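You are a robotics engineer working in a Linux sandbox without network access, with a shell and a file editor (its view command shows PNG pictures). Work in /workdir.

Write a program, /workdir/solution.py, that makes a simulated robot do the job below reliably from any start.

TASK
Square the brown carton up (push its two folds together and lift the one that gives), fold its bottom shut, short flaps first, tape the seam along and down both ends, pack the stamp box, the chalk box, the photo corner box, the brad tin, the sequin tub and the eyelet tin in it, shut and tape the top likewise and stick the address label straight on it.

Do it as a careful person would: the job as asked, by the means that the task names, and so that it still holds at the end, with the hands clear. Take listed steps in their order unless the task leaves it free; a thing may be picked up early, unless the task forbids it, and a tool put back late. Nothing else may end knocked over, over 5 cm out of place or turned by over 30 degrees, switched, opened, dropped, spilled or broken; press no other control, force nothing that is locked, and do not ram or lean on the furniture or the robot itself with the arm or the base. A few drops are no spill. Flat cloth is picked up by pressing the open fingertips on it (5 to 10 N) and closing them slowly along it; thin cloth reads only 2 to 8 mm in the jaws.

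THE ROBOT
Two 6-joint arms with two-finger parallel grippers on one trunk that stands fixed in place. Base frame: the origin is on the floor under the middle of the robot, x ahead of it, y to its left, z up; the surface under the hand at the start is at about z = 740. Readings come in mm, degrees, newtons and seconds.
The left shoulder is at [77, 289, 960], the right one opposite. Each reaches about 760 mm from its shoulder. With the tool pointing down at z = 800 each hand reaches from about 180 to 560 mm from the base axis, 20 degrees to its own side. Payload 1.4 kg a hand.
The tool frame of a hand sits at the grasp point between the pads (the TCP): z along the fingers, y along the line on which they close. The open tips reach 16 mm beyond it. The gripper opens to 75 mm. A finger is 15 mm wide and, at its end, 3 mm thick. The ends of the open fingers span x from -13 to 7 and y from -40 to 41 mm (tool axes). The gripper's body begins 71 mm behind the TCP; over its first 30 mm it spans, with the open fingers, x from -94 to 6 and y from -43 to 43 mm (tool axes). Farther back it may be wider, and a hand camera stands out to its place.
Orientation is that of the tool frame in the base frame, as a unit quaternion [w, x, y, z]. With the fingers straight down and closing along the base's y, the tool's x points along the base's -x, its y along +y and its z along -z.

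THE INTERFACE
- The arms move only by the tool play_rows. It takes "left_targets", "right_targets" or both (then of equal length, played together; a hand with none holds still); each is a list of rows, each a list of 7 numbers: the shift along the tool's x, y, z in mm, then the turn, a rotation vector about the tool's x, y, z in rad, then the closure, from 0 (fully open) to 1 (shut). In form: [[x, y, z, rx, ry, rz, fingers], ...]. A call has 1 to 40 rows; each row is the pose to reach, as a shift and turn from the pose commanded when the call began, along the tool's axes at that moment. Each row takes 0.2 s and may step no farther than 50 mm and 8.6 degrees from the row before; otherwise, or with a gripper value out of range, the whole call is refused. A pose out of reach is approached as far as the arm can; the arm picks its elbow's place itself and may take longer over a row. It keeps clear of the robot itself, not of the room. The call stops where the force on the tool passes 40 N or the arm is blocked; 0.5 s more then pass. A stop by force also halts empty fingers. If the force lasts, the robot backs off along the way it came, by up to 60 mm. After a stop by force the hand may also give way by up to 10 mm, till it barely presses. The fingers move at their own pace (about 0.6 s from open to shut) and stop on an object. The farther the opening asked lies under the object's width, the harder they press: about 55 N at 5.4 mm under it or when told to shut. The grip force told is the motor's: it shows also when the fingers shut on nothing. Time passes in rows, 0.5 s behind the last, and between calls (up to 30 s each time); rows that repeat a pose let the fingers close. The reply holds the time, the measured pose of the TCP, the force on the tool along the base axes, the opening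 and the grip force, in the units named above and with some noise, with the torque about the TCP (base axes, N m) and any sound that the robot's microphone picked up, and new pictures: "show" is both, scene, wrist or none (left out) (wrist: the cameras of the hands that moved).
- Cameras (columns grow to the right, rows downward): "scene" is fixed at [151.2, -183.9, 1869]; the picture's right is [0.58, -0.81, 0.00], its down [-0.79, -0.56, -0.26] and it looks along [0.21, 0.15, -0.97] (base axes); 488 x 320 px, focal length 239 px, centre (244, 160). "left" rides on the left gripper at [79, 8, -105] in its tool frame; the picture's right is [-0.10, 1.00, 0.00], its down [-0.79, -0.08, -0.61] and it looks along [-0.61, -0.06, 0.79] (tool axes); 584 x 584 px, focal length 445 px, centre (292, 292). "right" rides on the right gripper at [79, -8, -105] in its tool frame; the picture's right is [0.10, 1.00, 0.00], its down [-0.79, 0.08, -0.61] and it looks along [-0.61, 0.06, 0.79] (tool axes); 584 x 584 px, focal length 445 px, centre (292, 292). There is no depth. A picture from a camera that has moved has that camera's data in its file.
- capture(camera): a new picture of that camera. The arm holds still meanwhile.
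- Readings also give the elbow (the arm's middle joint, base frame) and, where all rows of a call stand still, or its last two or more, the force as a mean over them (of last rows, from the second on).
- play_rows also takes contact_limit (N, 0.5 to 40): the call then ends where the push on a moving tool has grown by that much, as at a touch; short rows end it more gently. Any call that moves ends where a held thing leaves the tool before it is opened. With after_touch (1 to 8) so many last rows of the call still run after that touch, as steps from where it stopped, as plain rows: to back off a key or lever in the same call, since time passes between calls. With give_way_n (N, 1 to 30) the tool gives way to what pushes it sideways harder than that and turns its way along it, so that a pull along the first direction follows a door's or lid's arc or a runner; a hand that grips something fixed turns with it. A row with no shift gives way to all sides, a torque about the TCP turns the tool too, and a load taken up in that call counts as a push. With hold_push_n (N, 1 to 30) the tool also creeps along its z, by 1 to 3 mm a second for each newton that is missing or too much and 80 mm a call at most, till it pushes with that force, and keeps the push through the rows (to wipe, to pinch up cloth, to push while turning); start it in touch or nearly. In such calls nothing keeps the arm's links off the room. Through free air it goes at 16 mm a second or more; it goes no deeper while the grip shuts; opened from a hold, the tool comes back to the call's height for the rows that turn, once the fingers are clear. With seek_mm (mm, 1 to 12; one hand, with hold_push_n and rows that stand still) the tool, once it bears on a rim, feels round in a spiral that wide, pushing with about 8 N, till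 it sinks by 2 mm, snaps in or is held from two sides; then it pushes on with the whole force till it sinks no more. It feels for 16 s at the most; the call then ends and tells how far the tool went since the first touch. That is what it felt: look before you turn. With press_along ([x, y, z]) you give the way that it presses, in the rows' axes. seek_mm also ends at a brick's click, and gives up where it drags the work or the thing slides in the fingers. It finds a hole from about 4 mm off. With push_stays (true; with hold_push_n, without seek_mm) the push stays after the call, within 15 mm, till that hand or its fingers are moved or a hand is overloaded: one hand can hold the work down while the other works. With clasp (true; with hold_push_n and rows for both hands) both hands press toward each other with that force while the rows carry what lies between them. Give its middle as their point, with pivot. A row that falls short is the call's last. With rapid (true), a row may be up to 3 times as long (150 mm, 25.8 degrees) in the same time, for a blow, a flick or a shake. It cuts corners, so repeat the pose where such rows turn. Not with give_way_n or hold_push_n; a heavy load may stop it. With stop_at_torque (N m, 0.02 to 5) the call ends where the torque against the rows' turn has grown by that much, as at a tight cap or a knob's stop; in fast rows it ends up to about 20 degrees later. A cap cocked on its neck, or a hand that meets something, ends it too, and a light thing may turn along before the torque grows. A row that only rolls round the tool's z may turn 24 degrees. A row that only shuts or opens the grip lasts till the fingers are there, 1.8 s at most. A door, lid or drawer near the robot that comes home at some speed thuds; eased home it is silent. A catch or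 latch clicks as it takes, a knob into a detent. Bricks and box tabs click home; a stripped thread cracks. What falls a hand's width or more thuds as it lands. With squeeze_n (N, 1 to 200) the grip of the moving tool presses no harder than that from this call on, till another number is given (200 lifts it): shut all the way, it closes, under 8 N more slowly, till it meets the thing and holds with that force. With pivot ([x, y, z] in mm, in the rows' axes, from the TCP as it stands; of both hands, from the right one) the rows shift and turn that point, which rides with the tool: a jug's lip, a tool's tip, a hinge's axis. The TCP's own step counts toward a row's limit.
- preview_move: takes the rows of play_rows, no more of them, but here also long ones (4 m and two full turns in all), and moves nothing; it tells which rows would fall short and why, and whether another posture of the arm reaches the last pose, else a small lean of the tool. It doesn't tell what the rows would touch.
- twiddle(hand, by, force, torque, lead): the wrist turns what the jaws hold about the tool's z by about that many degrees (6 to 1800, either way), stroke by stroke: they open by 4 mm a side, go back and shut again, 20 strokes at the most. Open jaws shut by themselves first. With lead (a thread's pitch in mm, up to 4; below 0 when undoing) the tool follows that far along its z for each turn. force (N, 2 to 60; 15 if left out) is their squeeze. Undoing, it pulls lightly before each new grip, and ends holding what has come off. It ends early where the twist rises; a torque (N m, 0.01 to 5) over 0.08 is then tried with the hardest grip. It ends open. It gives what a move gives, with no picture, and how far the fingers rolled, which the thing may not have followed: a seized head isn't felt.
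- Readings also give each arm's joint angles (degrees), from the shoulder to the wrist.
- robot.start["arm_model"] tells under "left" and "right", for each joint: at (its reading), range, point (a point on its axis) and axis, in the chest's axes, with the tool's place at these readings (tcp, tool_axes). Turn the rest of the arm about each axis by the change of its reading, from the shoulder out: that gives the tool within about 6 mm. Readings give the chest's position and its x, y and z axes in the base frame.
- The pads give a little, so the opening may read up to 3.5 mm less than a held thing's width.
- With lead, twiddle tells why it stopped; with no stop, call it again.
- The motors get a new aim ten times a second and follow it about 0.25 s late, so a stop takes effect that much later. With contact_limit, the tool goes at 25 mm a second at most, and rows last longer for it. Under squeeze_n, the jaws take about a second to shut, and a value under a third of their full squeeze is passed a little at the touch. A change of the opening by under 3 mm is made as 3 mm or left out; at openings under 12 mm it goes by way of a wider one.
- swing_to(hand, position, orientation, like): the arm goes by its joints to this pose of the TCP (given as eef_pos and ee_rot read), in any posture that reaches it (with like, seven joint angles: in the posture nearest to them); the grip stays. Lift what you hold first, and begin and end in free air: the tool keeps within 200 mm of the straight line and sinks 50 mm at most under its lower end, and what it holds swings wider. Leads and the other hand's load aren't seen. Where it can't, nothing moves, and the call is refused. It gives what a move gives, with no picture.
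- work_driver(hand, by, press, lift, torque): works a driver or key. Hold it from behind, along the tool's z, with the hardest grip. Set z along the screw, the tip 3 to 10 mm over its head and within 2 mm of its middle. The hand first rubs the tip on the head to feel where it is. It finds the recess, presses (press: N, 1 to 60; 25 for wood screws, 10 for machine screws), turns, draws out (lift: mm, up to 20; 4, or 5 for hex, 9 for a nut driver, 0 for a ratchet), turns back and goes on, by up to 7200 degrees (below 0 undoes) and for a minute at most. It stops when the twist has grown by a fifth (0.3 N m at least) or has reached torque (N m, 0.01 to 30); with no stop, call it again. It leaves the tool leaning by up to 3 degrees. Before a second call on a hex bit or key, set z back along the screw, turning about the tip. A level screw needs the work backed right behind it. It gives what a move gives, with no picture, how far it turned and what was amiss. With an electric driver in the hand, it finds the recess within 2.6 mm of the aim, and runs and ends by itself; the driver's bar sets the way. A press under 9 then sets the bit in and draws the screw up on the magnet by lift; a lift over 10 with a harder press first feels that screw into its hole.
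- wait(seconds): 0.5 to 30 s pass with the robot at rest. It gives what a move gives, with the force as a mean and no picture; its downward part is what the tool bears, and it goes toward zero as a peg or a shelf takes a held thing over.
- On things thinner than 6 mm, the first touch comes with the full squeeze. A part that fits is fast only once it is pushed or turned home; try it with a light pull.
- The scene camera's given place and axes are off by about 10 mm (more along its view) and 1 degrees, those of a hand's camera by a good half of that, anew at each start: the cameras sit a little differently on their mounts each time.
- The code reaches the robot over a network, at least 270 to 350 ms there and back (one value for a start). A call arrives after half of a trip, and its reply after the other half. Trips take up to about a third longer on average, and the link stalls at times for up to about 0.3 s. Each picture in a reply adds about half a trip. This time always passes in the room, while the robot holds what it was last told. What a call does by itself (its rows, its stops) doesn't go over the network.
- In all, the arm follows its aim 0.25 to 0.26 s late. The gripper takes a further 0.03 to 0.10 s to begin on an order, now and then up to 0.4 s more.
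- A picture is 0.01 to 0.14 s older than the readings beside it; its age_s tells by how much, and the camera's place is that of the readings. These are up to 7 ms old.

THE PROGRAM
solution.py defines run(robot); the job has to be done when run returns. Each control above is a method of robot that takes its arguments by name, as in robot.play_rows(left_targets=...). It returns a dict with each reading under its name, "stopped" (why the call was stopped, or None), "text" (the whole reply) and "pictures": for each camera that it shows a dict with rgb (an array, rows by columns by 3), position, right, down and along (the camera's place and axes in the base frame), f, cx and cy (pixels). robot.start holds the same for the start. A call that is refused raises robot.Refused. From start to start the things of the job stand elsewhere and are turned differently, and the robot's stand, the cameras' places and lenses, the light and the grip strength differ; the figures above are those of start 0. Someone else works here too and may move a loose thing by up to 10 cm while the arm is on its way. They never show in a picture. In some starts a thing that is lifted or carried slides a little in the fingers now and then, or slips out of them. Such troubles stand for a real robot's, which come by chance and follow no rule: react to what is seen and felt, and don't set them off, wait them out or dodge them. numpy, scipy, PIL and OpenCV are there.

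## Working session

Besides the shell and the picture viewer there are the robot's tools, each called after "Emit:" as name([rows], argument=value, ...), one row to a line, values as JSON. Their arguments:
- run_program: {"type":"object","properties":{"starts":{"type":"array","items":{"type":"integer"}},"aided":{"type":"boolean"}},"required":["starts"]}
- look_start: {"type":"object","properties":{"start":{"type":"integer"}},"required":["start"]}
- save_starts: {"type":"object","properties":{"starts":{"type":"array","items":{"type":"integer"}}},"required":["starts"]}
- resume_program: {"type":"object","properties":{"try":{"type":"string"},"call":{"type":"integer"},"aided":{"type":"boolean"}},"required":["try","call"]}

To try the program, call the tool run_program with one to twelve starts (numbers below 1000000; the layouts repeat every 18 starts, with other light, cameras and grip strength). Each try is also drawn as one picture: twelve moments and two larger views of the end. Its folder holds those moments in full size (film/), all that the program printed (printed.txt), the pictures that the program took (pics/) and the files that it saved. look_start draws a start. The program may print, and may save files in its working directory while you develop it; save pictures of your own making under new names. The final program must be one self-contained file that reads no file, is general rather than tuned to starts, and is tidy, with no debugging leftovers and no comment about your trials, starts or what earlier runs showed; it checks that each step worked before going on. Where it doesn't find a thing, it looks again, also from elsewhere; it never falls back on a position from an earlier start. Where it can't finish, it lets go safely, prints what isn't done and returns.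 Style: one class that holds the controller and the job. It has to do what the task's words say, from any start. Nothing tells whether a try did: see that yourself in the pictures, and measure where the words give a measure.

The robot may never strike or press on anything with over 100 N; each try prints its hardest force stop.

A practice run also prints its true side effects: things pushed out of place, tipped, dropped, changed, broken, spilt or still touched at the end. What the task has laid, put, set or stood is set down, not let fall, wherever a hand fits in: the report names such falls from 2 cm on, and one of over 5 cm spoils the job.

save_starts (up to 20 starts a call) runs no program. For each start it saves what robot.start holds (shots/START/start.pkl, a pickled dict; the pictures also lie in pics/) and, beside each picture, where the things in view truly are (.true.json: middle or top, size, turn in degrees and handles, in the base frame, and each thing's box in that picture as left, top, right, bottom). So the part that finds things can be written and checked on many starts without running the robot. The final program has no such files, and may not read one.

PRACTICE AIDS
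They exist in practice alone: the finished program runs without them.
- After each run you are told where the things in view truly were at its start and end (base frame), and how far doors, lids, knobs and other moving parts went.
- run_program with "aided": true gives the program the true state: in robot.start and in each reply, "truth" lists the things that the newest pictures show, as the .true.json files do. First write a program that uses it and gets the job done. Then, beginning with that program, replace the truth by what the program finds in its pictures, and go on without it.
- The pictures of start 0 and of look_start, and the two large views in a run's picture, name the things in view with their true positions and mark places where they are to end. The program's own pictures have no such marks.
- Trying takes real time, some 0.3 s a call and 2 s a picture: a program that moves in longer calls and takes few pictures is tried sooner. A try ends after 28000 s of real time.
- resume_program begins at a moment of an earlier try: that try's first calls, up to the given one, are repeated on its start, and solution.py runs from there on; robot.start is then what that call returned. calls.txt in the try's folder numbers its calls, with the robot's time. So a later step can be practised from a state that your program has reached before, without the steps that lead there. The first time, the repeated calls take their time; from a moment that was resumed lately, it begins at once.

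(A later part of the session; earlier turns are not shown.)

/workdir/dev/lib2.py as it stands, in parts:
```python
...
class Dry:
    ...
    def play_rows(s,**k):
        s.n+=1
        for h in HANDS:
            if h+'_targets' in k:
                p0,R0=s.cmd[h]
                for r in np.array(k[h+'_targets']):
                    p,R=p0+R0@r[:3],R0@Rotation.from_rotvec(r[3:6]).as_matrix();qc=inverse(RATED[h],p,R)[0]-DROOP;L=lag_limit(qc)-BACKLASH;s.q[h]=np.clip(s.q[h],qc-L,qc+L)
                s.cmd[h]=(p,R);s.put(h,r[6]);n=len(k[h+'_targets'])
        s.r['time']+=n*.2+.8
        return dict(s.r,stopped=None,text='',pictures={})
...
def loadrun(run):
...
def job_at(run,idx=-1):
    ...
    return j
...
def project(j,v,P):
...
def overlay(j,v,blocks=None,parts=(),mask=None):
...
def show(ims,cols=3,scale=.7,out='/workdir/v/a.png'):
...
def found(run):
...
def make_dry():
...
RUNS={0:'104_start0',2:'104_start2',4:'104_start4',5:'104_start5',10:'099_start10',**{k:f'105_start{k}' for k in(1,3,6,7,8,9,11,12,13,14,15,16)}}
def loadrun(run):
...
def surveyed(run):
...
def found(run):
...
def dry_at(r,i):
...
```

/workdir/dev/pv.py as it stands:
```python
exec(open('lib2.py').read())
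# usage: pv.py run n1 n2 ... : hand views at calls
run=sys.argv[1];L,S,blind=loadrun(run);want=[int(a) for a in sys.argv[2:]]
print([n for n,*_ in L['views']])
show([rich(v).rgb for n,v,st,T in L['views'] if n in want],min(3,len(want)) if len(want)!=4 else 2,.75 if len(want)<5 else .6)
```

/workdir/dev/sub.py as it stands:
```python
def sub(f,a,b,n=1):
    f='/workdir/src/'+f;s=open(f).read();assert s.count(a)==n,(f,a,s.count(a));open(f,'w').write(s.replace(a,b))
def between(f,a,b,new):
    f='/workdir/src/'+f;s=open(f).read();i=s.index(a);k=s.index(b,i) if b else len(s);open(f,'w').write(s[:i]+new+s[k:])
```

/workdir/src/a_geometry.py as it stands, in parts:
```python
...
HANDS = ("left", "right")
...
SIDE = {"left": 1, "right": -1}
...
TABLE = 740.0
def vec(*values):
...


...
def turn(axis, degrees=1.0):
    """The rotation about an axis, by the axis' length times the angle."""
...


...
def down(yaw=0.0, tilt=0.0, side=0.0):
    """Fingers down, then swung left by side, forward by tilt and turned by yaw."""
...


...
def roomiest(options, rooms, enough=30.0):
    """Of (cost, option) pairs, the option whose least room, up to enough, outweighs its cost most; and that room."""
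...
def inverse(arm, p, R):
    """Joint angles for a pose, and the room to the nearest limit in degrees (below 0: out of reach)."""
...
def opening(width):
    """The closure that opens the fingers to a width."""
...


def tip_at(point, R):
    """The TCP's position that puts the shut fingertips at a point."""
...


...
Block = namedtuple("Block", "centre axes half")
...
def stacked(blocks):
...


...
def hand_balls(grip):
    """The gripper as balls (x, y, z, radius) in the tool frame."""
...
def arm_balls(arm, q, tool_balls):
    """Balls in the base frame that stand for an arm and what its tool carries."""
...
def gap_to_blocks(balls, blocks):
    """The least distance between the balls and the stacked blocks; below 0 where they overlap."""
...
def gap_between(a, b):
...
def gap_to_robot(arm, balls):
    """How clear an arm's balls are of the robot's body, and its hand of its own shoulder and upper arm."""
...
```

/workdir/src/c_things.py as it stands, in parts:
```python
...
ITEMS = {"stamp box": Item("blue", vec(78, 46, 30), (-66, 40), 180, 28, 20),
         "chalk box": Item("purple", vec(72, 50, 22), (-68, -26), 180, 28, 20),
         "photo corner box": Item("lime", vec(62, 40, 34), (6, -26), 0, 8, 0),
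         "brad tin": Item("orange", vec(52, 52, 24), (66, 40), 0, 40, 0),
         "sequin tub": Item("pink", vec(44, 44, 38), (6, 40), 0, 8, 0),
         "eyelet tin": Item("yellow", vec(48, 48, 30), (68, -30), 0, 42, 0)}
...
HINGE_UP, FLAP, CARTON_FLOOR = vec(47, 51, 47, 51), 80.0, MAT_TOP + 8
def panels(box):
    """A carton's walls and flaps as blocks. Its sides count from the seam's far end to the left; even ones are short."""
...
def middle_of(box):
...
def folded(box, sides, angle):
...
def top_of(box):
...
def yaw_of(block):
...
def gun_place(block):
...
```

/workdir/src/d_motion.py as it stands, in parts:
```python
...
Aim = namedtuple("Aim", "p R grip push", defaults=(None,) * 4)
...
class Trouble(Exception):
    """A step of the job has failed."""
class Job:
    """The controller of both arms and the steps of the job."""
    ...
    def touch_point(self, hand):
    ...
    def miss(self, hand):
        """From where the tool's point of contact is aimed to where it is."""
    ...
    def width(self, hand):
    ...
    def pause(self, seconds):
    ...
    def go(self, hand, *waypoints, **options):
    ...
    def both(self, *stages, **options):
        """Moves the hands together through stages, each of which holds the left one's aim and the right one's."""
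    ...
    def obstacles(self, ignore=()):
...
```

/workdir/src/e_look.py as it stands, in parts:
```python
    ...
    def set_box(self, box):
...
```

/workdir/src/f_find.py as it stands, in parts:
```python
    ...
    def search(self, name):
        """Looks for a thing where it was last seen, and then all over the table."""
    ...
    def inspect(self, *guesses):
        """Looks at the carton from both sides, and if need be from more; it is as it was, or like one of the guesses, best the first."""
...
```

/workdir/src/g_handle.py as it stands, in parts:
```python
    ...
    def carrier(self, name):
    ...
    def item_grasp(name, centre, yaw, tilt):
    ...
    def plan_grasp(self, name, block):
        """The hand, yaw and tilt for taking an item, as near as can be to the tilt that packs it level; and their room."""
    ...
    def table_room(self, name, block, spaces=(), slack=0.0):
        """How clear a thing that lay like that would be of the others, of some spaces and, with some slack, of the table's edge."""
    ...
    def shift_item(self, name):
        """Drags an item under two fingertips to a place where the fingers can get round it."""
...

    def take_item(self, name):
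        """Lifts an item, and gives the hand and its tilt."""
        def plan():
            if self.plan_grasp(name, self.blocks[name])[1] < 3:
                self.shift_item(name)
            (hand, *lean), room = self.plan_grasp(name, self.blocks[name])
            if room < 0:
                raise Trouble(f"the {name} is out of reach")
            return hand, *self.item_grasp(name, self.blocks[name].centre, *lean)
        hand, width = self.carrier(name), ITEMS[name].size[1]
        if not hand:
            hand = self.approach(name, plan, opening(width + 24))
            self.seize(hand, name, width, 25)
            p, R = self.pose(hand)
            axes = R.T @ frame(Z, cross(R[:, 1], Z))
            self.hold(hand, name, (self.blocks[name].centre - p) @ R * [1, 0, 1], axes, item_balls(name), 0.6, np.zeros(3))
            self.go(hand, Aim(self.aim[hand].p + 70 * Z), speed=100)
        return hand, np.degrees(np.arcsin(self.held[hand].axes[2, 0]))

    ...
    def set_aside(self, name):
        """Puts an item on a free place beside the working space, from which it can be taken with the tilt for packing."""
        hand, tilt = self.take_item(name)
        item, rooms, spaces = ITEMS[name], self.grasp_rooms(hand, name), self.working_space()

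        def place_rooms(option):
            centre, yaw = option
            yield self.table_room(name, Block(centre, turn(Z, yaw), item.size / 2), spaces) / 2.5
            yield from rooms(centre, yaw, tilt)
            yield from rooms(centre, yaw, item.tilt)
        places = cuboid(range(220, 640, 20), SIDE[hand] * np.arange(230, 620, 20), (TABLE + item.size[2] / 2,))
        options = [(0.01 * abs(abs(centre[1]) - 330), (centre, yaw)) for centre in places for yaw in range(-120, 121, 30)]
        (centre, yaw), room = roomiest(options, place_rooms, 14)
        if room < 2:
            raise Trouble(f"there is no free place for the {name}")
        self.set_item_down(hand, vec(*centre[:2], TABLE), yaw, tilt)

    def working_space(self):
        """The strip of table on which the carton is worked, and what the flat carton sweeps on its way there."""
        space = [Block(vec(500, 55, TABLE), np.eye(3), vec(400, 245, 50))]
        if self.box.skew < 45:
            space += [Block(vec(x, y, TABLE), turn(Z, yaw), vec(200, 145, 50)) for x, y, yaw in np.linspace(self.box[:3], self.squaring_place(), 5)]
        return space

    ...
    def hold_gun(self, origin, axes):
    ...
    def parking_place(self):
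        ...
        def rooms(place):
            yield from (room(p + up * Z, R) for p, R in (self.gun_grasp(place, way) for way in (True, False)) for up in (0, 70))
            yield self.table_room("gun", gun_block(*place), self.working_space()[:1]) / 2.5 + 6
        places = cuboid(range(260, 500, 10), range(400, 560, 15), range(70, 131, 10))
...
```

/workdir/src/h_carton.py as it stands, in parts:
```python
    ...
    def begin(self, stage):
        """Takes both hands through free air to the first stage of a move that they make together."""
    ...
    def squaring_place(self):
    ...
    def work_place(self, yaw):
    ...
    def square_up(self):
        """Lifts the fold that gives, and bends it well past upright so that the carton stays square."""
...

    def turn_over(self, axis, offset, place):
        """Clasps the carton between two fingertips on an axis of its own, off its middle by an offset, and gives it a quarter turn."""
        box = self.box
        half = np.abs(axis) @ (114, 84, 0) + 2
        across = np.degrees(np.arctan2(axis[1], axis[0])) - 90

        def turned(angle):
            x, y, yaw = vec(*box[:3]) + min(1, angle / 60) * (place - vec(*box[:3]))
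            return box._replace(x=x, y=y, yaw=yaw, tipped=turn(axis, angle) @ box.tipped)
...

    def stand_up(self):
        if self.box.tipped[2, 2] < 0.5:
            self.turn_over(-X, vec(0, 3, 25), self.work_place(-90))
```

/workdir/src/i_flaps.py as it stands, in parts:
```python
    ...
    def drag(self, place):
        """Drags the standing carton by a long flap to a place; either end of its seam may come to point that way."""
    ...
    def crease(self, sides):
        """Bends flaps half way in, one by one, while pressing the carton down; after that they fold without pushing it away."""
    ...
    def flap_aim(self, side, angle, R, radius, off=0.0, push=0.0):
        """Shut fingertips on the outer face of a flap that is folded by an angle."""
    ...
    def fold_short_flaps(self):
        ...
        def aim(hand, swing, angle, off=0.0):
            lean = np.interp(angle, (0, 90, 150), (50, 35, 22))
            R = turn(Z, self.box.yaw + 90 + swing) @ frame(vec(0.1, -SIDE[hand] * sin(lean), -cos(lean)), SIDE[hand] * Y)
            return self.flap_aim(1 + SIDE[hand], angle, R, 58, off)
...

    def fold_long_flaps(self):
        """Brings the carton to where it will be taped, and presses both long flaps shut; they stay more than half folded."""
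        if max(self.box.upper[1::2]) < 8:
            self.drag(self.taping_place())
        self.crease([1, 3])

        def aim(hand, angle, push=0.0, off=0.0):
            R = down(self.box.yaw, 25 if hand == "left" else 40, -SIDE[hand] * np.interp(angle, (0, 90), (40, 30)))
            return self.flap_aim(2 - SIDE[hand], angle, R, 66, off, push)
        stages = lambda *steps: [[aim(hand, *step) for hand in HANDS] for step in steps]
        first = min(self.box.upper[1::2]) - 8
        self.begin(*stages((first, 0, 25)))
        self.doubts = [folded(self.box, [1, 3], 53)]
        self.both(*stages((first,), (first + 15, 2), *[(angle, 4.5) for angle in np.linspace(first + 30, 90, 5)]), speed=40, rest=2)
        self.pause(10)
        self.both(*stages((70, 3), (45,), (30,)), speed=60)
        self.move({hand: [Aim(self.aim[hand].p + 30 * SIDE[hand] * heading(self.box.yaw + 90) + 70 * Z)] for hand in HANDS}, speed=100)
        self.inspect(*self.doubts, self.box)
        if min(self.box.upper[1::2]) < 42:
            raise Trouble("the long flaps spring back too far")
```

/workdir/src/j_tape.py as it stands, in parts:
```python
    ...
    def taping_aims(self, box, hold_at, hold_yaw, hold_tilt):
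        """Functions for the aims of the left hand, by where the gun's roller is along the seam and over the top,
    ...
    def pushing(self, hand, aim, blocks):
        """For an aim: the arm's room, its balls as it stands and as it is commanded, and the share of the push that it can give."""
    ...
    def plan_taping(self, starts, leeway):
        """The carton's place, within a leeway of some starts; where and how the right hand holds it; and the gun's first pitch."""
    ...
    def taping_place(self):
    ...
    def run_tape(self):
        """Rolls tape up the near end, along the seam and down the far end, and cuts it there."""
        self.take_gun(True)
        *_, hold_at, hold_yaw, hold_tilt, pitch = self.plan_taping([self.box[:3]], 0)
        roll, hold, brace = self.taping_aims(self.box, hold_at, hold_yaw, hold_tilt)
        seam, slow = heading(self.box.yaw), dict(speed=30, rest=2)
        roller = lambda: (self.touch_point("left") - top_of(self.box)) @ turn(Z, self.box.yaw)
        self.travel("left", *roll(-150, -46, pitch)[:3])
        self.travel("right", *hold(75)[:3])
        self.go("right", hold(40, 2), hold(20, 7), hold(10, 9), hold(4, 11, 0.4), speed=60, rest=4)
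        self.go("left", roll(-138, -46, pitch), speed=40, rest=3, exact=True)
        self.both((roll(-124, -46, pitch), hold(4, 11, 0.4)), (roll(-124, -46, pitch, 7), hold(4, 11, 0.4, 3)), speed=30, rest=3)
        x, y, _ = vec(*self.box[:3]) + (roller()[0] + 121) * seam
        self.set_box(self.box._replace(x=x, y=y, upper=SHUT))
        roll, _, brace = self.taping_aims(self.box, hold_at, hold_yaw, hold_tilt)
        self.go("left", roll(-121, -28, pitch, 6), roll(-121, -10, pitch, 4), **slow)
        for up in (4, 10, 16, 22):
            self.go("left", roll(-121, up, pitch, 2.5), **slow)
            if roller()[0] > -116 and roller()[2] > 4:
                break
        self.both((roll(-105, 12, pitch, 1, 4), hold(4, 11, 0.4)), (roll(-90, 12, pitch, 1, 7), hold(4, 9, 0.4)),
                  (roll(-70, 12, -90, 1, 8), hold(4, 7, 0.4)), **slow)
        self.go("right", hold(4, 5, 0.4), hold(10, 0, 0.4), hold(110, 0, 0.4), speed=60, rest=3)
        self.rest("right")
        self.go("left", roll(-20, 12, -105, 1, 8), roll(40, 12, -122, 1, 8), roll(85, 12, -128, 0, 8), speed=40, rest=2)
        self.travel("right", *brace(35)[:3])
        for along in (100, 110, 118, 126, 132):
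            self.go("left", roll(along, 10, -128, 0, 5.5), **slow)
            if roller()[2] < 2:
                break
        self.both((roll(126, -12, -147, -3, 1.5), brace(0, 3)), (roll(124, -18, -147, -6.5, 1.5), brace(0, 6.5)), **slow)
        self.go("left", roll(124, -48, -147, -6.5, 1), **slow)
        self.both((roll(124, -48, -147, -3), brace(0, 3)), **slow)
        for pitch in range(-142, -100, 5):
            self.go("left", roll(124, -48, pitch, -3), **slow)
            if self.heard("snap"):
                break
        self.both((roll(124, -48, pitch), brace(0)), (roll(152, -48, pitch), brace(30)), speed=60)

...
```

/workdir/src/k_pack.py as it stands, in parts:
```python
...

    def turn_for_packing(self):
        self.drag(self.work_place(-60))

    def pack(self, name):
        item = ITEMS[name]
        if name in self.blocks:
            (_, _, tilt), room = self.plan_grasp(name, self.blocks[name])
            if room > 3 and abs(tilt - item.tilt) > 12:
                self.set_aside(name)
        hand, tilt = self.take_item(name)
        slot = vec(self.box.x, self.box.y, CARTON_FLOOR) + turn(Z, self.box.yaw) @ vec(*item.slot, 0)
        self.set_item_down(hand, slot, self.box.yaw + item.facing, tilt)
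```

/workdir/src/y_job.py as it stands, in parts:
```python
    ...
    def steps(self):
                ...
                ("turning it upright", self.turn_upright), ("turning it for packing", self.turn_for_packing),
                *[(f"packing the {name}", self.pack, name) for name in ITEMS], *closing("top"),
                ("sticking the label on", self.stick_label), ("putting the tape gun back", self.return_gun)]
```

Emit:
resume_program(try="107_start0", call=376, aided=true)

```text
start 0: the program ran to its end; ended at 1855 s after 204 calls; force stops 0; side effects: none; picture: runs/108_start0/film.png
truly, at the start (base frame, mm): stamp box middle [253.0, -226.0, 755.0], turned -111.0 degrees; brown carton inside top [291.0, 99.0, 825.0], turned -78.0 degrees; chalk box middle [398.0, -221.0, 751.0], turned -35.0 degrees; photo corner box middle [530.0, -193.0, 758.0], turned -120.0 degrees; brad tin middle [317.0, -395.0, 752.0], turned 94.0 degrees; sequin tub middle [615.0, -235.0, 759.0], turned 104.0 degrees; eyelet tin middle [593.0, 504.0, 755.0], turned -25.0 degrees; address label middle [485.0, -379.0, 815.0], turned -60.0 degrees; brown carton back bottom flap middle [280.0, -67.0, 753.0], turned to 0.0 degrees (shut 90.0, open 0.0); brown carton back wall middle [369.0, -47.0, 753.0], turned to 178.0 degrees (shut 90.0, open 0.0); brown carton left wall middle [329.0, 138.0, 750.0], turned to 2.0 degrees (shut 90.0, open 0.0); brown carton left bottom flap middle [243.0, 119.0, 750.0], turned to 0.0 degrees (shut 90.0, open 0.0); brown carton front bottom flap middle [246.0, 89.0, 743.0], turned to 0.0 degrees (shut 90.0, open 0.0); brown carton left top flap middle [414.0, 157.0, 750.0], turned to 0.0 degrees (shut 90.0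, open 0.0); brown carton front top flap middle [424.0, 128.0, 743.0], turned to 0.0 degrees (shut 90.0, open 0.0); brown carton back top flap middle [458.0, -28.0, 753.0], turned to 0.0 degrees (shut 90.0, open 0.0)
truly, at the end (base frame, mm): brown carton middle [381.0, 118.0, 794.0], turned 49.0 degrees; stamp box middle [520.0, 83.0, 764.0], turned -135.0 degrees; chalk box middle [464.0, 133.0, 760.0], turned 49.0 degrees; sequin tub middle [473.0, 24.0, 764.0], turned 162.0 degrees; address label middle [485.0, -379.0, 815.0], turned -60.0 degrees; brown carton front top flap middle [388.0, 112.0, 884.0], turned to 13.1 degrees (shut 90.0, open 0.0); brown carton left top flap middle [396.0, 10.0, 843.0], turned to 87.3 degrees (shut 90.0, open 0.0); brown carton right top flap middle [489.0, 118.0, 843.0], turned to 86.4 degrees (shut 90.0, open 0.0); brown carton back top flap middle [481.0, 29.0, 872.0], turned to 47.0 degrees (shut 90.0, open 0.0); brown carton front bottom flap middle [412.0, 92.0, 743.0], turned to 90.0 degrees (shut 90.0, open 0.0); brown carton left wall middle [369.0, -20.0, 794.0], turned to 90.4 degrees (shut 90.0, open 0.0); brown carton right wall middle [516.0, 148.0, 794.0], turned to 90.4 degrees (shut 90.0, open 0.0); brown carton right bottom flap middle [489.0, 118.0, 747.0], turned to 89.7 degrees (shut 90.0, open 0.0); brown carton back wall middle [503.0, 9.0, 794.0], turned to 89.6 degrees (shut 90.0, open 0.0); carton leaflet middle [704.0, 46.0, 873.0], turned -82.0 degrees; label feeder middle [507.0, -366.0, 777.0], turned -60.0 degrees
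truly, parts that move: brown carton back bottom flap turns from 90 (shut) to 0 (open) degrees: 0 at the start, 0 to 90.3 on the way, 90 at the end; brown carton back wall turns from 90 (shut) to 0 (open) degrees: 178 at the start, 88.8 to 178 on the way, 89.6 at the end; brown carton left wall turns from 90 (shut) to 0 (open) degrees: 2 at the start, 2 to 91.2 on the way, 90.4 at the end; brown carton left bottom flap turns from 90 (shut) to 0 (open) degrees: 0 at the start, 0 to 90 on the way, 89.7 at the end; brown carton front bottom flap turns from 90 (shut) to 0 (open) degrees: 0 at the start, 0 to 90.3 on the way, 90 at the end; brown carton left top flap turns from 90 (shut) to 0 (open) degrees: 0 at the start, 0 to 138.9 on the way, 87.3 at the end; brown carton front top flap turns from 90 (shut) to 0 (open) degrees: 0 at the start, 0 to 24.6 on the way, 13.1 at the end; brown carton back top flap turns from 90 (shut) to 0 (open) degrees: 0 at the start, 0 to 84.6 on the way, 47 at the end
state 1.0 /workdir/runs/107_start0/states2.pkl
pack['stamp box'] 0-15
pack['chalk box'] 15-28
pack['photo corner box'] 28-41
pack['brad tin'] 41-54
pack['sequin tub'] 54-79
pack['eyelet tin'] 79-93
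  [112] box [391.  13. -60.  92.] [19.  0. 16.  0.] q0.98 err[-1.4  1.6  0. ] 0.8 W88/- B90/90/90/90 T15/15/0/0
  [122] box [391.  14. -60.  92.] [85.  0. 85.  0.] q0.96 err[-0.8  1.8  0. ] 0.8 W88/92 B-/90/-/- T84/78/0/0
fold_short_flaps 93-122
  [133] box [407.  80.  39.  93.] [85.  0. 85.  0.] q0.96 err[-1.   1.3  0. ] -0.2 W88/92 B90/-/-/90 T84/78/0/0
  [152] box [407.  90.  39.  89.] [85. 10. 85. 14.] q0.97 err[-2.4  1.2  0. ] 0.1 W91/89 B90/-/90/- T84/82/9/12
    fit n2 wide0 q0.87 [413.7  86.9  44.1  90.6] [85. 53. 85. 53.]
  [162] box [414.  86.  45.  90.] [85. 12. 85. 27.] q0.97 err[ 0.1 -0.3  0. ] -0.3 W90/90 B90/-/-/- T85/83/13/27
In fold_long_flaps, the long flaps spring back too far.
    fit n2 wide0 q0.89 [411.   90.2  45.3  90.5] [85. 53. 85. 53.]
  [171] box [411.  90.  45.  90.] [85. 15. 85. 28.] q0.89 err[-2.9  3.2  0. ] 0.2 W90/- B90/-/90/- T85/83/13/27
  [181] box [444.  65.  48.  91.] [85. 11. 85. 48.] q0.96 err[ 0.3 -0.3  0. ] -0.5 W90/- B90/-/-/- T87/86/13/47
In fold_long_flaps, the long flaps spring back too far.
  [190] box [440.  66.  49.  90.] [85. 15. 85. 48.] q0.94 err[-3.6  1.3  0. ] -0.0 W90/- B90/-/-/- T87/86/13/47
In fold_long_flaps, the right hand cannot reach [520. -14. 924.].
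  [199] box [442.  65.  49.  90.] [85. 14. 85. 48.] q0.97 err[-0.9  0.2  0. ] -0.1 W90/- B90/-/-/- T87/86/13/47
In fold_long_flaps, the right hand cannot reach [523. -16. 923.].
fold_long_flaps 122-204
Traceback (most recent call last):
  File "solution.py", line 1890, in run
  File "solution.py", line 1931, in experiment
  File "solution.py", line 1929, in steps_until
  File "solution.py", line 1913, in attempt
  File "solution.py", line 1826, in attempt
<run_path>.Trouble: fold_long_flaps has failed
```

```bash
cd /workdir/dev; cat > lg.py <<'E'
exec(open('lib2.py').read())
run=sys.argv[1];L,S,blind=loadrun(run)
for n in range(int(sys.argv[2]),int(sys.argv[3])+1):
    l=L['log'][n];j=job_at(run,n);r=j.reading
    hs=[h for h in HANDS if h+'_targets' in l[1]]
    print(n,l[0][:4],*[f"{h[0]}{len(l[1][h+'_targets'])} {j.touch_point(h).round()} e{j.miss(h).round()} F{np.round(r[h+'_wrist_force'])} w{j.width(h):.0f}".replace('.','').replace('  ',' ') for h in hs],l[2]['stopped'] or '')
E
python3 lg.py 108_start0 133 160; python3 pv.py 108_start0 111 112 161 162
```

```text
133 capt 
134 play l24 [260 336 949] e[ 1 -4 0] F[-8 -2 -4] w75 
135 play r10 [330 121 947] e[0 0 0] F[ -5 -10 -2] w45 
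136 play r5 [350 143 900] e[-3 2 0] F[ -7 -11 -2] w45 
137 play r6 [352 143 901] e[-1 1 1] F[ -8 -10  0] w3 
138 play r17 [389 110 907] e[12 -1 23] F[-6 -3 18] w8 
139 play r9 [367 132 901] e[6 2 3] F[ -8 -10 -3] w3 
140 play r6 [366 130 900] e[ 4 -0 2] F[-5 -8 -1] w38 
141 play r5 [346 105 953] e[-1 4 5] F[6 9 2] w38 
142 play r11 [408 -25 954] e[0 0 0] F[-10 -7 -5] w45 
143 play r5 [419 -15 900] e[-1 0 0] F[ 0 -0 3] w45 
144 play r6 [420 -15 900] e[-0 -0 0] F[1 0 5] w3 
145 play r17 [392 28 906] e[-4 13 22] F[-2 -8 15] w5 
146 play r9 [409  0 898] e[-3 4 0] F[ 7 9 -1] w3 
147 play r6 [408  1 898] e[-3 5 -0] F[1 0 1] w38 
148 play r5 [396 -2 944] e[1 1 5] F[ 0 -0 -4] w38 
149 play l13 [ 291 203 1010] e[ 0 -5 -2] F[-0 0 -4] w75 
150 play r10 [ 277 -58 1013] e[ 0 -2 2] F[4 3 2] w75 
151 capt 
152 capt 
153 play l20 [338 169 909] e[-2 -6 -3] F[ 5 -3 1] w0 
154 play r11 [475  4 902] e[ 0  0 -10] F[-8 -1 -1] w0 
155 play l24 [358 134 837] e[-40 31 -12] F[-20 15 26] w0 r24 [482 49 873] e[ 66 -27 24] F[ 6 -10 13] w0 
156 wait 
157 play l9 [358 134 888] e[-18  2 -16] F[ 4 -2 1] w0 r9 [446 47 905] e[ 8 -1 1] F[-10 -3 -1] w0 
158 play l5 [355 148 970] e[-1 -7 -4] F[-0 -2 -5] w0 r5 [458 26 973] e[ 0 1 -1] F[-12 -3 -3] w0 
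159 play l21 [ 297 202 1021] e[-0 -3 -2] F[-3 5 -6] w75 
160 play r12 [ 279 -50 1011] e[ 0 -1 1] F[6 4 4] w75 
[3, 17, 30, 43, 56, 66, 68, 82, 111, 112, 121, 122, 132, 133, 151, 152, 161, 162, 170, 171, 180, 181, 189, 190, 198, 199]
```

View /workdir/v/a.png

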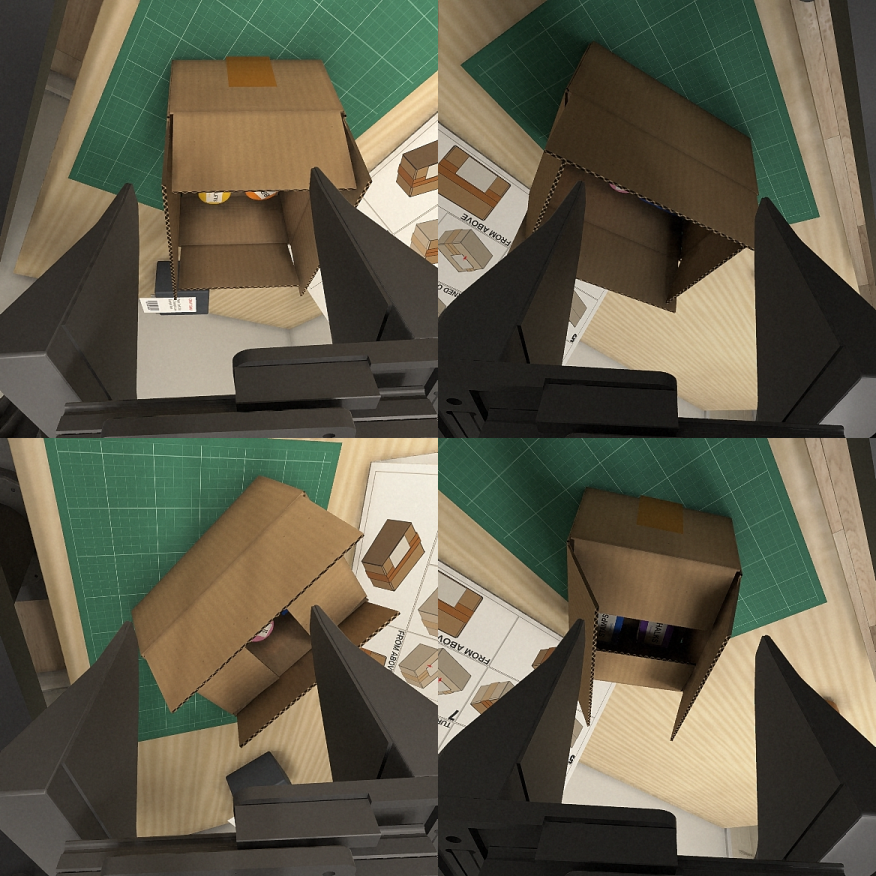

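```bash
cd /workdir/dev; cat e41.py | cut -c1-200 | head -8; cat > t6.py <<'E'
exec(open('lib2.py').read())
def terms(j,x):
    self=j;blocks=self.obstacles(("box",))
    box, pitch = self.box._replace(x=x[0], y=x[1], yaw=x[2]), x[6]
    roll, hold, brace = self.taping_aims(box, *x[3:6])
    holder, bracer = self.pushing("right", hold(4, 12, 0.4), blocks), self.pushing("right", brace(12, 3), blocks)
    print(x.round(),'hold',round(holder[0]),'brace',round(bracer[0]),'share',round(50*holder[3]-22),'table',round(self.table_room("box", Block(top_of(box), turn(Z, x[2]), vec(114, 84, 0)), slack=45)))
    near = (-145, -46, pitch), (-126, -46, pitch, 7), (-126, 6, pitch, 3), (-80, 12, pitch, 0, 7)
    far = (126, 10, -128, 0, 5), (126, -15, -147, -6), (126, -46, -147, -6), (150, -46, -122)
    for (_, theirs, led, _), steps in ((holder, near), (bracer, far)):
        print('    ',[(round(room),round(gap_to_robot(j.arm['left'],balls)),round(gap_to_blocks(balls,blocks)),round(gap_between(balls, theirs) - 10),round(gap_between(own, led) - 45)) for room, balls, own, _ in (self.pushing("left", roll(*step), blocks) for step in steps)])
j=job_at('108_start0',122);print(j.mat,j.blocks['leaflet'].centre)
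j.hold_gun(vec(-25, 0, -9), down(180).T)
for k in range(3):terms(j,j.plan_taping([j.work_place(18), j.work_place(35) + 45 * Y], 25))
E
python3 t6.py
```

```text
def experiment(j):
    c,b=btruth(j,A(415,100,0),32);set_box(j,c,b,short=(85,85))
    drag2(j,c,b,A(412,20,0),27,845)
    c,b=btruth(j,A(412,20,0),b);set_box(j,c,b,short=(85,85))
    rest_pose(j,'left');rest_pose(j,'right')
    for k in(1,3):rest_pose(j,crease2(j,k,c,b,845))
    c,b=btruth(j,c,b);set_box(j,c,b,short=(85,85),long=(18,18))
    c[2]=845;fold_long(j,c,b)
[372.8  40.6   0.1] [699.   47.  859.6]
[393.  14.  37.  60.  52.  52. -84.] hold 61 brace 49 share 20 table -1
     [(-1, -1, 47, 49, 46), (15, 15, 47, 40, 23), (33, 33, 87, 17, 1), (45, 69, 68, 14, 22)]
     [(68, 112, 82, 197, 250), (19, 89, 19, 227, 259), (6, 83, 6, 226, 259), (47, 107, 47, 205, 256)]
[396.  14.  35.  52.  51.  45. -83.] hold 62 brace 48 share 20 table -1
     [(-1, -1, 47, 51, 45), (14, 14, 47, 42, 29), (33, 33, 86, 13, 3), (46, 69, 67, 4, 24)]
     [(67, 110, 84, 197, 249), (14, 86, 14, 227, 258), (1, 81, 1, 226, 259), (47, 105, 47, 205, 256)]
[398.  12.  36.  70.  52.  50. -81.] hold 61 brace 49 share 18 table -1
     [(-1, -1, 47, 50, 42), (14, 14, 47, 50, 38), (32, 32, 85, 19, 9), (44, 68, 67, 12, 32)]
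     [(68, 110, 84, 197, 249), (14, 87, 14, 227, 258), (1, 81, 1, 226, 259), (47, 105, 47, 205, 256)]
```

```bash
cd /workdir/dev; python3 - <<'E'
exec(open('sub.py').read())
between('i_flaps.py','    def fold_long_flaps(self):',None,'''    def flap_angle(self, hand, side):
        """How far a flap is folded if the hand's fingertips lie on it."""
        flap = panels(folded(self.box, [side], 0))[f"box upper {side}"]
        out, _, up = (self.touch_point(hand) - flap.centre) @ flap.axes + FLAP / 2 * Z
        return np.degrees(np.arctan2(4 - out, up + 4 * (out > -40) - 4))

    def fold_long_flaps(self):
        """Brings the carton to where it will be taped, and presses both long flaps shut; they stay more than half folded."""
        self.drag(self.taping_place())
        self.crease([1, 3])

        def aim(hand, yaw, tilt, angle, push=0.0, off=0.0):
            R = down(self.box.yaw + yaw, tilt, -SIDE[hand] * np.interp(angle, (0, 90), (40, 30)))
            return self.flap_aim(2 - SIDE[hand], angle, R, 68, off, push)
        leans, options = {}, [(0.5 * abs(yaw) + 0.5 * abs(tilt - 30), (yaw, tilt)) for yaw in range(-40, 41, 10) for tilt in range(10, 56, 5)]
        for hand in HANDS:
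            room = self.room(hand, 1.0, ("box",), True)
            leans[hand] = roomiest(options, lambda lean: (room(*aim(hand, *lean, *step)) for step in ((5, 0, 25), (30, 0, 50), (90,))), 60)[0]
        stages = lambda *steps: [[aim(hand, *leans[hand], *step) for hand in HANDS] for step in steps]
        angle, push = min(self.box.upper[1::2]), 4.0
        self.begin(*stages((angle - 6, 0, 25)))
        self.doubts = [folded(self.box, [1, 3], 53)]
        self.both(*stages((angle - 4,)), speed=50, rest=2, exact=True)
        while angle < 86 and push < 12:
            self.both(*stages((min(angle + 14, 92), push)), speed=40, rest=3)
            before, angle = angle, np.mean([self.flap_angle(hand, 2 - SIDE[hand]) for hand in HANDS])
            push += 1.0 * (angle < before + 7)
        self.pause(10)
        self.both(*stages((70, 3), (45,), (30, 0, 50)), speed=60)
        self.inspect(*self.doubts, self.box)
        if min(self.box.upper[1::2]) < 42:
            raise Trouble("the long flaps spring back too far")
''')
sub('i_flaps.py','return np.degrees(np.arctan2(4 - out, up + 4 * (out > -40) - 4))','return np.degrees(np.arctan2(-out, up) + 4 / np.hypot(out, up))')
sub('k_pack.py','''    def turn_for_packing(self):''','''    def check_packing(self):
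        for name in ITEMS:
            self.blocks.pop(name, None)

    def turn_for_packing(self):''')
sub('y_job.py','''for name in ITEMS], *closing("top"),''','''for name in ITEMS], ("looking into the carton", self.check_packing), *closing("top"),''')
E
export OMP_NUM_THREADS=1
(timeout 570 python3 t2.py 1 26 0 1 2 3 4 5 6 7 > /tmp/o1.txt 2>&1 &) ; timeout 570 python3 t2.py 1 26 8 9 11 12 13 14 15 16 > /tmp/o2.txt 2>&1; sleep 5; tail -n 12 /tmp/o1.txt /tmp/o2.txt
```

```text
==> /tmp/o1.txt <==
0 set_a:st set_a:ch set_a:ph <10 fold_short_f {cmd: -13}> tape[383 14 23 77 54 45 -81] r20 <12 tape_seam  TROUBLE the right hand cannot reach [239. -58. 894.]> 649s cpu33
1 <1 park_gun {robot: 3}> <10 fold_short_f {cmd: -26}> tape[376 65 27 43 55 45 -81] r19 <11 fold_long_fl {cmd: -3}> <12 tape_seam {robot: 2}> <13 turn_upright  TROUBLE the left hand cannot reach [311. 170. 870.]> 624s cpu30
2 set_a:ch set_a:ph <10 fold_short_f {cmd: -24}> tape[383 24 24 66 54 43 -81] r20 <11 fold_long_fl {cmd: -7}> <12 tape_seam {robot: 0}> <13 turn_upright {joint: 0, robot: 4}> shift:st <15 pack  TROUBLE there is no room for the stamp box> 786s cpu41
3 set_a:ch shift:ch <10 fold_short_f {cmd: -24}> tape[387 14 26 63 53 56 -79] r18 <11 fold_long_fl {cmd: 5}> <22 fold_short_f {cmd: -19}> tape[408 19 39 64 54 53 -80] r7 <23 fold_long_fl {cmd: 4}> <24 tape_seam {robot: 7, cmd: -15}> label(30, -37, 0, 1) 1444s cpu70
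4 set_a:ch set_a:ph set_a:se <10 fold_short_f {cmd: -21}> tape[397 18 23 45 55 51 -80] r20 <11 fold_long_fl {cmd: -5}> <16 pack {stamp: 4}> <22 fold_short_f {cmd: -16}> tape[443  6 31 44 54 46 -74] r19 <23 fold_long_fl {cmd: -5}> <24 tape_seam {cmd: -1}> label(25, -37, 0, -1) 1478s cpu77
5 set_a:ph set_a:ey <8 square_up {gun: -4, eyele: 4}> <10 fold_short_f {cmd: -22}> tape[390 15 22 52 55 48 -80] r20 <11 fold_long_fl {cmd: 5}> <12 tape_seam {robot: -1}> set_a:se <22 fold_short_f {cmd: -14}> tape[438 -23 31 59 55 54 -74] r17 <23 fold_long_fl {cmd: 4}> <24 tape_seam {cmd: 1}> label(25, -37, 0, -1) 1488s cpu82
6 set_a:ph <10 fold_short_f {cmd: -31}> tape[393 12 22 52 54 50 -80] r20 <11 fold_long_fl {cmd: -7}> <12 tape_seam {robot: 2}> set_a:ch <22 fold_short_f {cmd: -24}> tape[449 13 30 34 54 42 -72] r21 <23 fold_long_fl {cmd: -8}> <24 tape_seam {cmd: -6}> label(25, -37, 0, -1) 1443s cpu73
7 set_a:st set_a:ch set_a:ph <9 stand_up {cmd: 7}> <10 fold_short_f {cmd: -34}> tape[395 12 22 58 55 47 -80] r20 <11 fold_long_fl {cmd: -8}> <12 tape_seam {robot: 5, cmd: 4}> shift:ch shift:ey <20 pack  TROUBLE the eyelet tin is out of reach> 976s cpu67

==> /tmp/o2.txt <==
8 set_a:st <10 fold_short_f {cmd: -22}> tape[397 13 22 64 55 44 -80] r20 <11 fold_long_fl {cmd: -4}> <12 tape_seam {robot: 6}> <16 pack {stamp: 4}> shift:ph <22 fold_short_f {cmd: -17}> tape[441 12 30 44 55 45 -74] r19 <23 fold_long_fl {cmd: -7}> <24 tape_seam {cmd: 6}> label(25, -37, 0, -1) 1450s cpu73
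9 set_a:ph <9 stand_up {cmd: 8}> <10 fold_short_f {cmd: -32}> tape[388  7 26 57 55 60 -82] r20 <11 fold_long_fl {cmd: -7}> <12 tape_seam {cmd: 8}> <16 pack {stamp: 2}> <22 fold_short_f {cmd: -28}> tape[432 83 40 42 54 48 -72] r12 <23 fold_long_fl {cmd: -10}> <24 tape_seam {cmd: -19}> label(25, -37, 0, -1) 1445s cpu70
11 <10 fold_short_f {cmd: -26}> tape[389 16 22 69 55 43 -82] r21 <11 fold_long_fl {cmd: -3}> <12 tape_seam {robot: -2}> set_a:st <15 pack {robot: 5}> <16 pack {stamp: 3}> <22 fold_short_f {cmd: -21}> tape[426 27 38 63 54 54 -76] r13 <23 fold_long_fl {cmd: -4}> <24 tape_seam {cmd: -15}> label(30, -37, 0, 1) <25 stick_label {cmd: 6}> 1422s cpu72
12 set_a:se <8 square_up {gun: -4}> <10 fold_short_f {cmd: -27}> tape[398 20 24 53 55 48 -79] r20 <11 fold_long_fl {cmd: -7}> <22 fold_short_f {cmd: -24}> tape[445 23 30 36 55 43 -73] r21 <23 fold_long_fl {cmd: -7}> <24 tape_seam {cmd: -10}> label(25, -37, 0, -1) <25 stick_label {cmd: 6}> 1425s cpu74
13 set_a:st set_a:ch set_a:se <10 fold_short_f {cmd: -28}> tape[391 13 21 50 55 46 -82] r22 <11 fold_long_fl {cmd: -6}> <12 tape_seam {robot: -1}> <22 fold_short_f {cmd: -26}> tape[426  3 33 73 55 49 -79] r17 <23 fold_long_fl {cmd: -7}> <24 tape_seam {cmd: -15}> label(25, -37, 0, 1) <25 stick_label {cmd: 5}> 1487s cpu77
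14 set_a:ch shift:ch set_a:ph <10 fold_short_f {cmd: -31}> tape[441 49 30 62 51 52 -70] r11 <11 fold_long_fl {cmd: -5}> <12 tape_seam {cmd: 7}> <16 pack {stamp: 4}> <22 fold_short_f {cmd: -21}> tape[453 -17 33 27 55 53 -70] r23 <23 fold_long_fl {cmd: 0}> <24 tape_seam {cmd: -7}> label(25, -37, 0, -1) <25 stick_label {cmd: 2}> 1469s cpu78
15 <10 fold_short_f {cmd: -25}> tape[442 40 30 52 55 58 -71] r12 <11 fold_long_fl {cmd: -5}> shift:ch <16 pack  TROUBLE there is no room for the chalk box> 777s cpu43
16 set_a:se <10 fold_short_f {cmd: -24}> tape[390  9 24 74 55 47 -80] r20 <11 fold_long_fl {cmd: -2}> <12 tape_seam {robot: 7}> set_a:st <16 pack {stamp: 4}> set_a:ph <22 fold_short_f {cmd: -19}> tape[445  9 32 43 54 48 -71] r19 <23 fold_long_fl {cmd: -1}> <24 tape_seam {cmd: -4}> label(25, -37, 0, -1) <25 stick_label {cmd: 6}> 1479s cpu78
```

```bash
cd /workdir/dev; python3 - <<'E'
exec(open('sub.py').read())
sub('i_flaps.py','lean = np.interp(angle, (0, 90, 150), (50, 35, 22))','lean = np.interp(angle, (0, 90, 120, 150), (50, 45, 38, 24))')
sub('j_tape.py','self.pushing("right", brace(12, 3), blocks)','self.pushing("right", brace(24), blocks)')
sub('j_tape.py','*brace(35)[:3])','*brace(22)[:3])')
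sub('j_tape.py','brace(30)), speed=60)','brace(20)), speed=60)')
sub('j_tape.py','*roll(-150, -46, pitch)[:3])','*roll(-145, -46, pitch)[:3])')
sub('j_tape.py','self.go("left", roll(-138, -46, pitch), speed=40','self.go("left", roll(-134, -46, pitch), speed=40')
sub('j_tape.py','''(roll(-90, 12, pitch, 1, 7), hold(4, 9, 0.4)),
                  (roll(-70, 12, -90, 1, 8), hold(4, 7, 0.4)), **slow)''','''(roll(-80, 12, pitch, 1, 7), hold(4, 8, 0.4)), **slow)''')
sub('j_tape.py','self.go("left", roll(-20, 12, -105, 1, 8),','self.go("left", roll(-65, 12, -90, 1, 8), roll(-20, 12, -105, 1, 8),')
between('h_carton.py','    def turn_over(self','    def stand_up','''    def turn_over(self, axis, offset, place, sweep=90):
        """Clasps the carton between two fingertips on an axis of its own, off its middle by an offset, and turns it on its way to a place."""
        box = self.box
        half = np.abs(axis) @ (114, 84, 0) + 2
        across = np.degrees(np.arctan2(axis[1], axis[0])) - 90

        def turned(part):
            x, y, yaw = vec(*box[:3]) + min(1, 1.5 * part) * (place - vec(*box[:3]))
            return box._replace(x=x, y=y, yaw=yaw, tipped=turn(axis, part * sweep) @ box.tipped)

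        def aim(hand, roll, part, up, out, push=0.0):
            now = turned(part)
            R, side = turn(Z, now.yaw + across), SIDE[hand]
            axes = R @ turn(Y, roll + 0.91 * part * sweep - 90) @ turn(X, -36 * side) @ down()
            point = middle_of(now) + turn(Z, now.yaw) @ now.tipped @ offset + side * (half + out) * R[:, 1] + up * Z
            return Aim(tip_at(point, axes), axes, 1.0, -side * push * R[:, 1])
        arc = [(part, (25 if part < 1 else 12) if sweep else 5, -1) for part in np.linspace(0, 1, 7)]
        rolls, steps = {}, [(0, 0, 25), (1, 5, 20), (0, 0, 0)] + arc
        for hand in HANDS:
            room = self.room(hand, 1.0, ("box",), True)
            rolls[hand], least = roomiest([(0, roll) for roll in range(-20, 126, 3)], lambda roll: (room(*aim(hand, roll, *step)) for step in steps), 60)
            if sweep and least < 10 and np.linalg.norm(place - box[:3]) > 15:
                self.turn_over(axis, offset, place, 0)
                return self.turn_over(axis, offset, place)
        stage = lambda *step: [aim(hand, rolls[hand], *step) for hand in HANDS]
        self.begin(stage(0, 0, 25))
        self.both(stage(0, 0, 6), speed=100, rest=2, exact=True)
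        self.both(stage(0, 0, -1, 7), speed=40)
        self.doubts = [turned(1)]
        self.both(*[stage(*step, 7) for step in arc], speed=100)
        self.both(stage(1, 5, -1, 7), speed=40)
        self.both(stage(1, 5, 0, 2), stage(1, 5, 6), speed=20)
        self.both(stage(1, 5, 20), speed=100)
        self.set_box(turned(1))
        self.doubts = [box]
        self.inspect()

''')
between('k_pack.py','    def pack(self, name):','        hand, tilt = self.take_item(name)','''    def pack(self, name):
        item = ITEMS[name]
        if not self.carrier(name) and abs(self.reach_for(name)[2] - item.tilt) > 12:
            self.set_aside(name)
''')
between('g_handle.py','    def take_item(self, name):','        hand, width = self.carrier(name)','''    def reach_for(self, name):
        """The hand, yaw and tilt for taking an item, which is first dragged clear where it must be."""
        if name not in self.blocks:
            self.search(name)
        for _ in range(3):
            grasp, room = self.plan_grasp(name, self.blocks[name])
            if room > 3:
                return grasp
            self.shift_item(name)
        raise Trouble(f"the {name} is out of reach")

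    def take_item(self, name):
        """Lifts an item, and gives the hand and its tilt."""
        def plan():
            hand, *lean = self.reach_for(name)
            return hand, *self.item_grasp(name, self.blocks[name].centre, *lean)
''')
E
cat > t6.py <<'E'
exec(open('lib2.py').read())
j=dry_at(5,8);make_dry();print(gun_place(j.blocks['gun']),j.blocks['eyelet tin'].centre,j.squaring_place())
_p=Job.play
def play(j,paths,**k):
    if 'left' in paths:
        for a in paths['left']:
            B=arm_balls(j.arm['left'],inverse(j.arm['left'],a.p,a.R)[0],hand_balls(a.grip))
            d=[gap_to_blocks(B[k:k+1],stacked([j.blocks['gun']])) for k in range(len(B))];k=np.argmin(d)
            if d[k]<5:print(j.robot.n,a.p.round(),round(d[k]),k-len(B),B[k].round());break
    return _p(j,paths,**k)
Job.play=play
j.square_up()
j=dry_at(7,20);print(j.blocks['eyelet tin'].centre,found(7).blocks['eyelet tin'].centre,gun_place(j.blocks['gun']),j.gun_home,j.blocks['leaflet'].centre,j.blocks['feeder'].centre)
E
python3 t6.py
```

```text
[370. 415.  90.] [480. 350. 755.] [400.  60. -90.]Traceback (most recent call last):
  File "/workdir/dev/t6.py", line 12, in <module>
    j.square_up()
    ~~~~~~~~~~~^^
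  File "ALL", line 1414, in square_up
  File "ALL", line 1362, in slide_flat
  File "ALL", line 1336, in begin
  File "ALL", line 782, in travel
  File "ALL", line 732, in go
  File "ALL", line 729, in move
  File "/workdir/dev/t6.py", line 10, in play
    return _p(j,paths,**k)
TypeError: __main__.make_dry.<locals>.audited() argument after ** must be a mapping, not numpy.int64
```

```bash
cd /workdir/dev; sed -i 's/def play(j,paths,\*\*k):/def play(j,paths,**kw):/; s/return _p(j,paths,\*\*k)/return _p(j,paths,**kw)/' t6.py; python3 t6.py
```

```text
[370. 415.  90.] [480. 350. 755.] [400.  60. -90.]
9 [400. 270. 773.] -1 -31 [408. 345. 809.  15.]
10 [400. 270. 767.] -4 -31 [408. 345. 802.  15.]
11 [400. 266. 753.] -2 -31 [408. 341. 789.  15.]
12 [400. 260. 753.] 5 -31 [408. 335. 789.  15.]
13 [400. 262. 753.] 3 -31 [408. 337. 789.  15.]
14 [400. 268. 763.] -4 -31 [408. 343. 799.  15.]
19 [400. 264. 773.] 3 -31 [408. 339. 809.  15.]
20 [400. 264. 767.] 1 -31 [408. 339. 802.  15.]
21 [400. 260. 753.] 5 -31 [408. 335. 789.  15.]
[709.9 351.3 755. ] [709.9 351.3 755. ] [420. 415.  90.] [392.  391.7   1.4] [751.7 148.4 859.6] [ 678.7 -337.8  777.5]
```

```bash
cd /workdir/dev; python3 - <<'E'
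exec(open('sub.py').read())
sub('g_handle.py','''        """The strip of table on which the carton is worked, and what the flat carton sweeps on its way there."""
''','''        """The strip of table on which the carton is worked; while it is flat, also its way there and the room for bracing it."""
''')
sub('g_handle.py','''        if self.box.skew < 45:
''','''        if self.box.skew < 45:
            space.append(Block(vec(self.squaring_place()[0], 300, TABLE), np.eye(3), vec(110, 55, 50)))
''')
sub('g_handle.py','self.working_space()[:1]) / 2.5 + 6','self.working_space()) / 2.5 + 6')
E
cat > t6.py <<'E'
exec(open('lib2.py').read())
j=dry_at(7,20);n='eyelet tin';c=j.blocks[n].centre
room=j.room('left',opening(72),(n,'table'),True);ot=j.room('left',opening(72),(n,),True)
for tilt in (39,45,51,57,60):
  for yaw in (0,):
    p,R=j.item_grasp(n,c,yaw,tilt);print(tilt,yaw,round(ot(p,R)),[round(room(p+u*Z,R)) for u in(0,35,70)],[round(inverse(j.arm['left'],p+u*Z,R)[1]) for u in(0,35,70)],np.degrees(inverse(j.arm['left'],p,R)[0]).round())
print(j.plan_grasp(n,j.blocks[n]))
print({k:b.centre.round() for k,b in j.blocks.items() if not k.startswith('box')})
E
python3 t6.py
```

```text
39 0 -41 [-41, -41, -14] [3, 1, -1] [  4.  77. -54.  27.  -0.   9.]
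45 0 -43 [-43, -42, -37] [14, 12, 10] [  4.  70. -36.  10.  -1.   8.]
51 0 -38 [-38, -40, -39] [23, 23, 21] [  4.  66. -25.  -4.  -1.   8.]
57 0 -35 [-35, -38, -40] [31, 32, 30] [  4.  65. -17. -16.  -1.   8.]
60 0 -35 [-35, -37, -40] [35, 35, 34] [  4.  65. -14. -22.  -2.   8.]
(('left', -50, 60), np.float64(-21.941860082498238))
{'table': array([500.,   0., 640.]), 'wall': array([ 500., -590., 1000.]), 'leaflet': array([752., 148., 860.]), 'feeder': array([ 679., -338.,  778.]), 'eyelet tin': array([710., 351., 755.]), 'gun': array([402., 508., 769.]), 'stamp box': array([394.,  86., 764.]), 'chalk box': array([335.,  58., 760.]), 'photo corner box': array([373.,  -6., 766.]), 'brad tin': array([458., -25., 761.]), 'sequin tub': array([430.,  27., 768.])}
```

```bash
cd /workdir/dev; cat > t6.py <<'E'
exec(open('lib2.py').read())
j=found(7);_,V,T=surveyed(RUNS[7]);print(T['carton leaflet'],T['eyelet tin'],yaw_of(j.blocks['leaflet']),j.mat)
sc=[]
for v in V:
    uv,z=project(j,v,j.blocks['eyelet tin'].centre);sc.append(np.linalg.norm(uv[0]-[292,200]) if z[0]>0 else 1e9)
show([overlay(j,V[i],{k:j.blocks[k] for k in('leaflet','eyelet tin')}) for i in np.argsort(sc)[:2]],2,.9)
E
python3 t6.py
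```

```text
Traceback (most recent call last):
  File "/workdir/dev/t6.py", line 2, in <module>
    j=found(7);_,V,T=surveyed(RUNS[7]);print(T['carton leaflet'],T['eyelet tin'],yaw_of(j.blocks['leaflet']),j.mat)
                                             ~^^^^^^^^^^^^^^^^^^
KeyError: 'carton leaflet'
```

View /workdir/v/a.png

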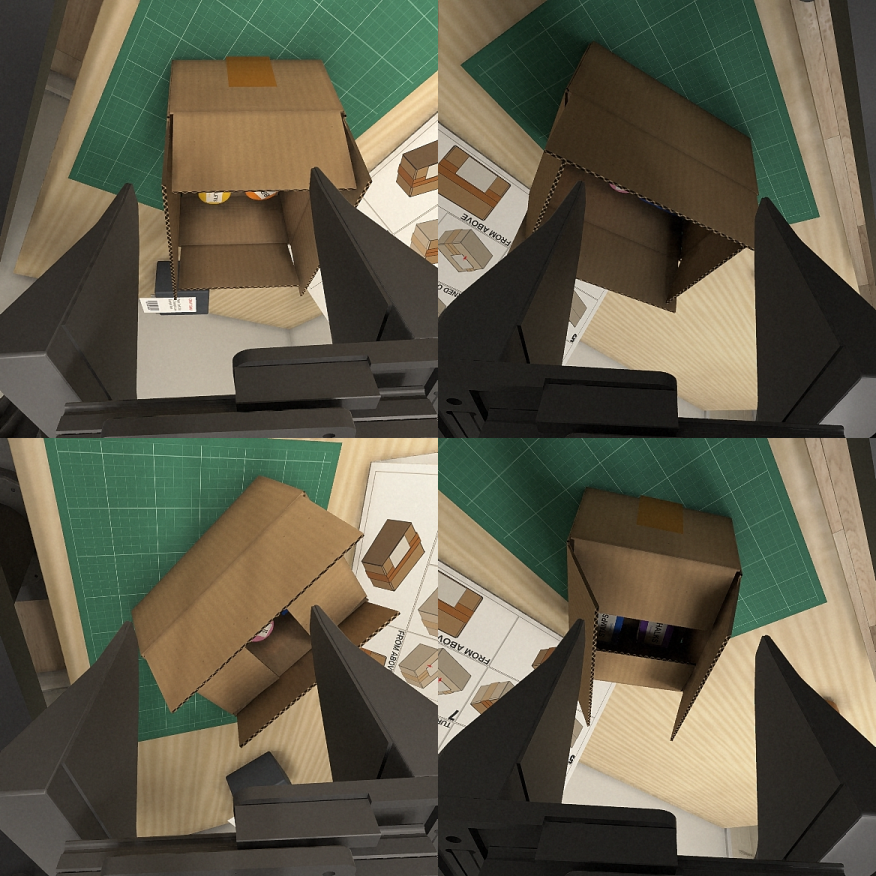

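```bash
cd /workdir/dev; sed -i "s/T\['carton leaflet'\],//" t6.py; python3 t6.py
```

```text
{'name': 'eyelet tin', 'centre': [712.0, 353.0, 755.0], 'size': [48.0, 48.0, 30.0], 'yaw': 77.0, 'tilt': 0, 'foot_top_z': [740.0, 770.0]} 16.48484173481078 [472.   89.6  -0. ]
```

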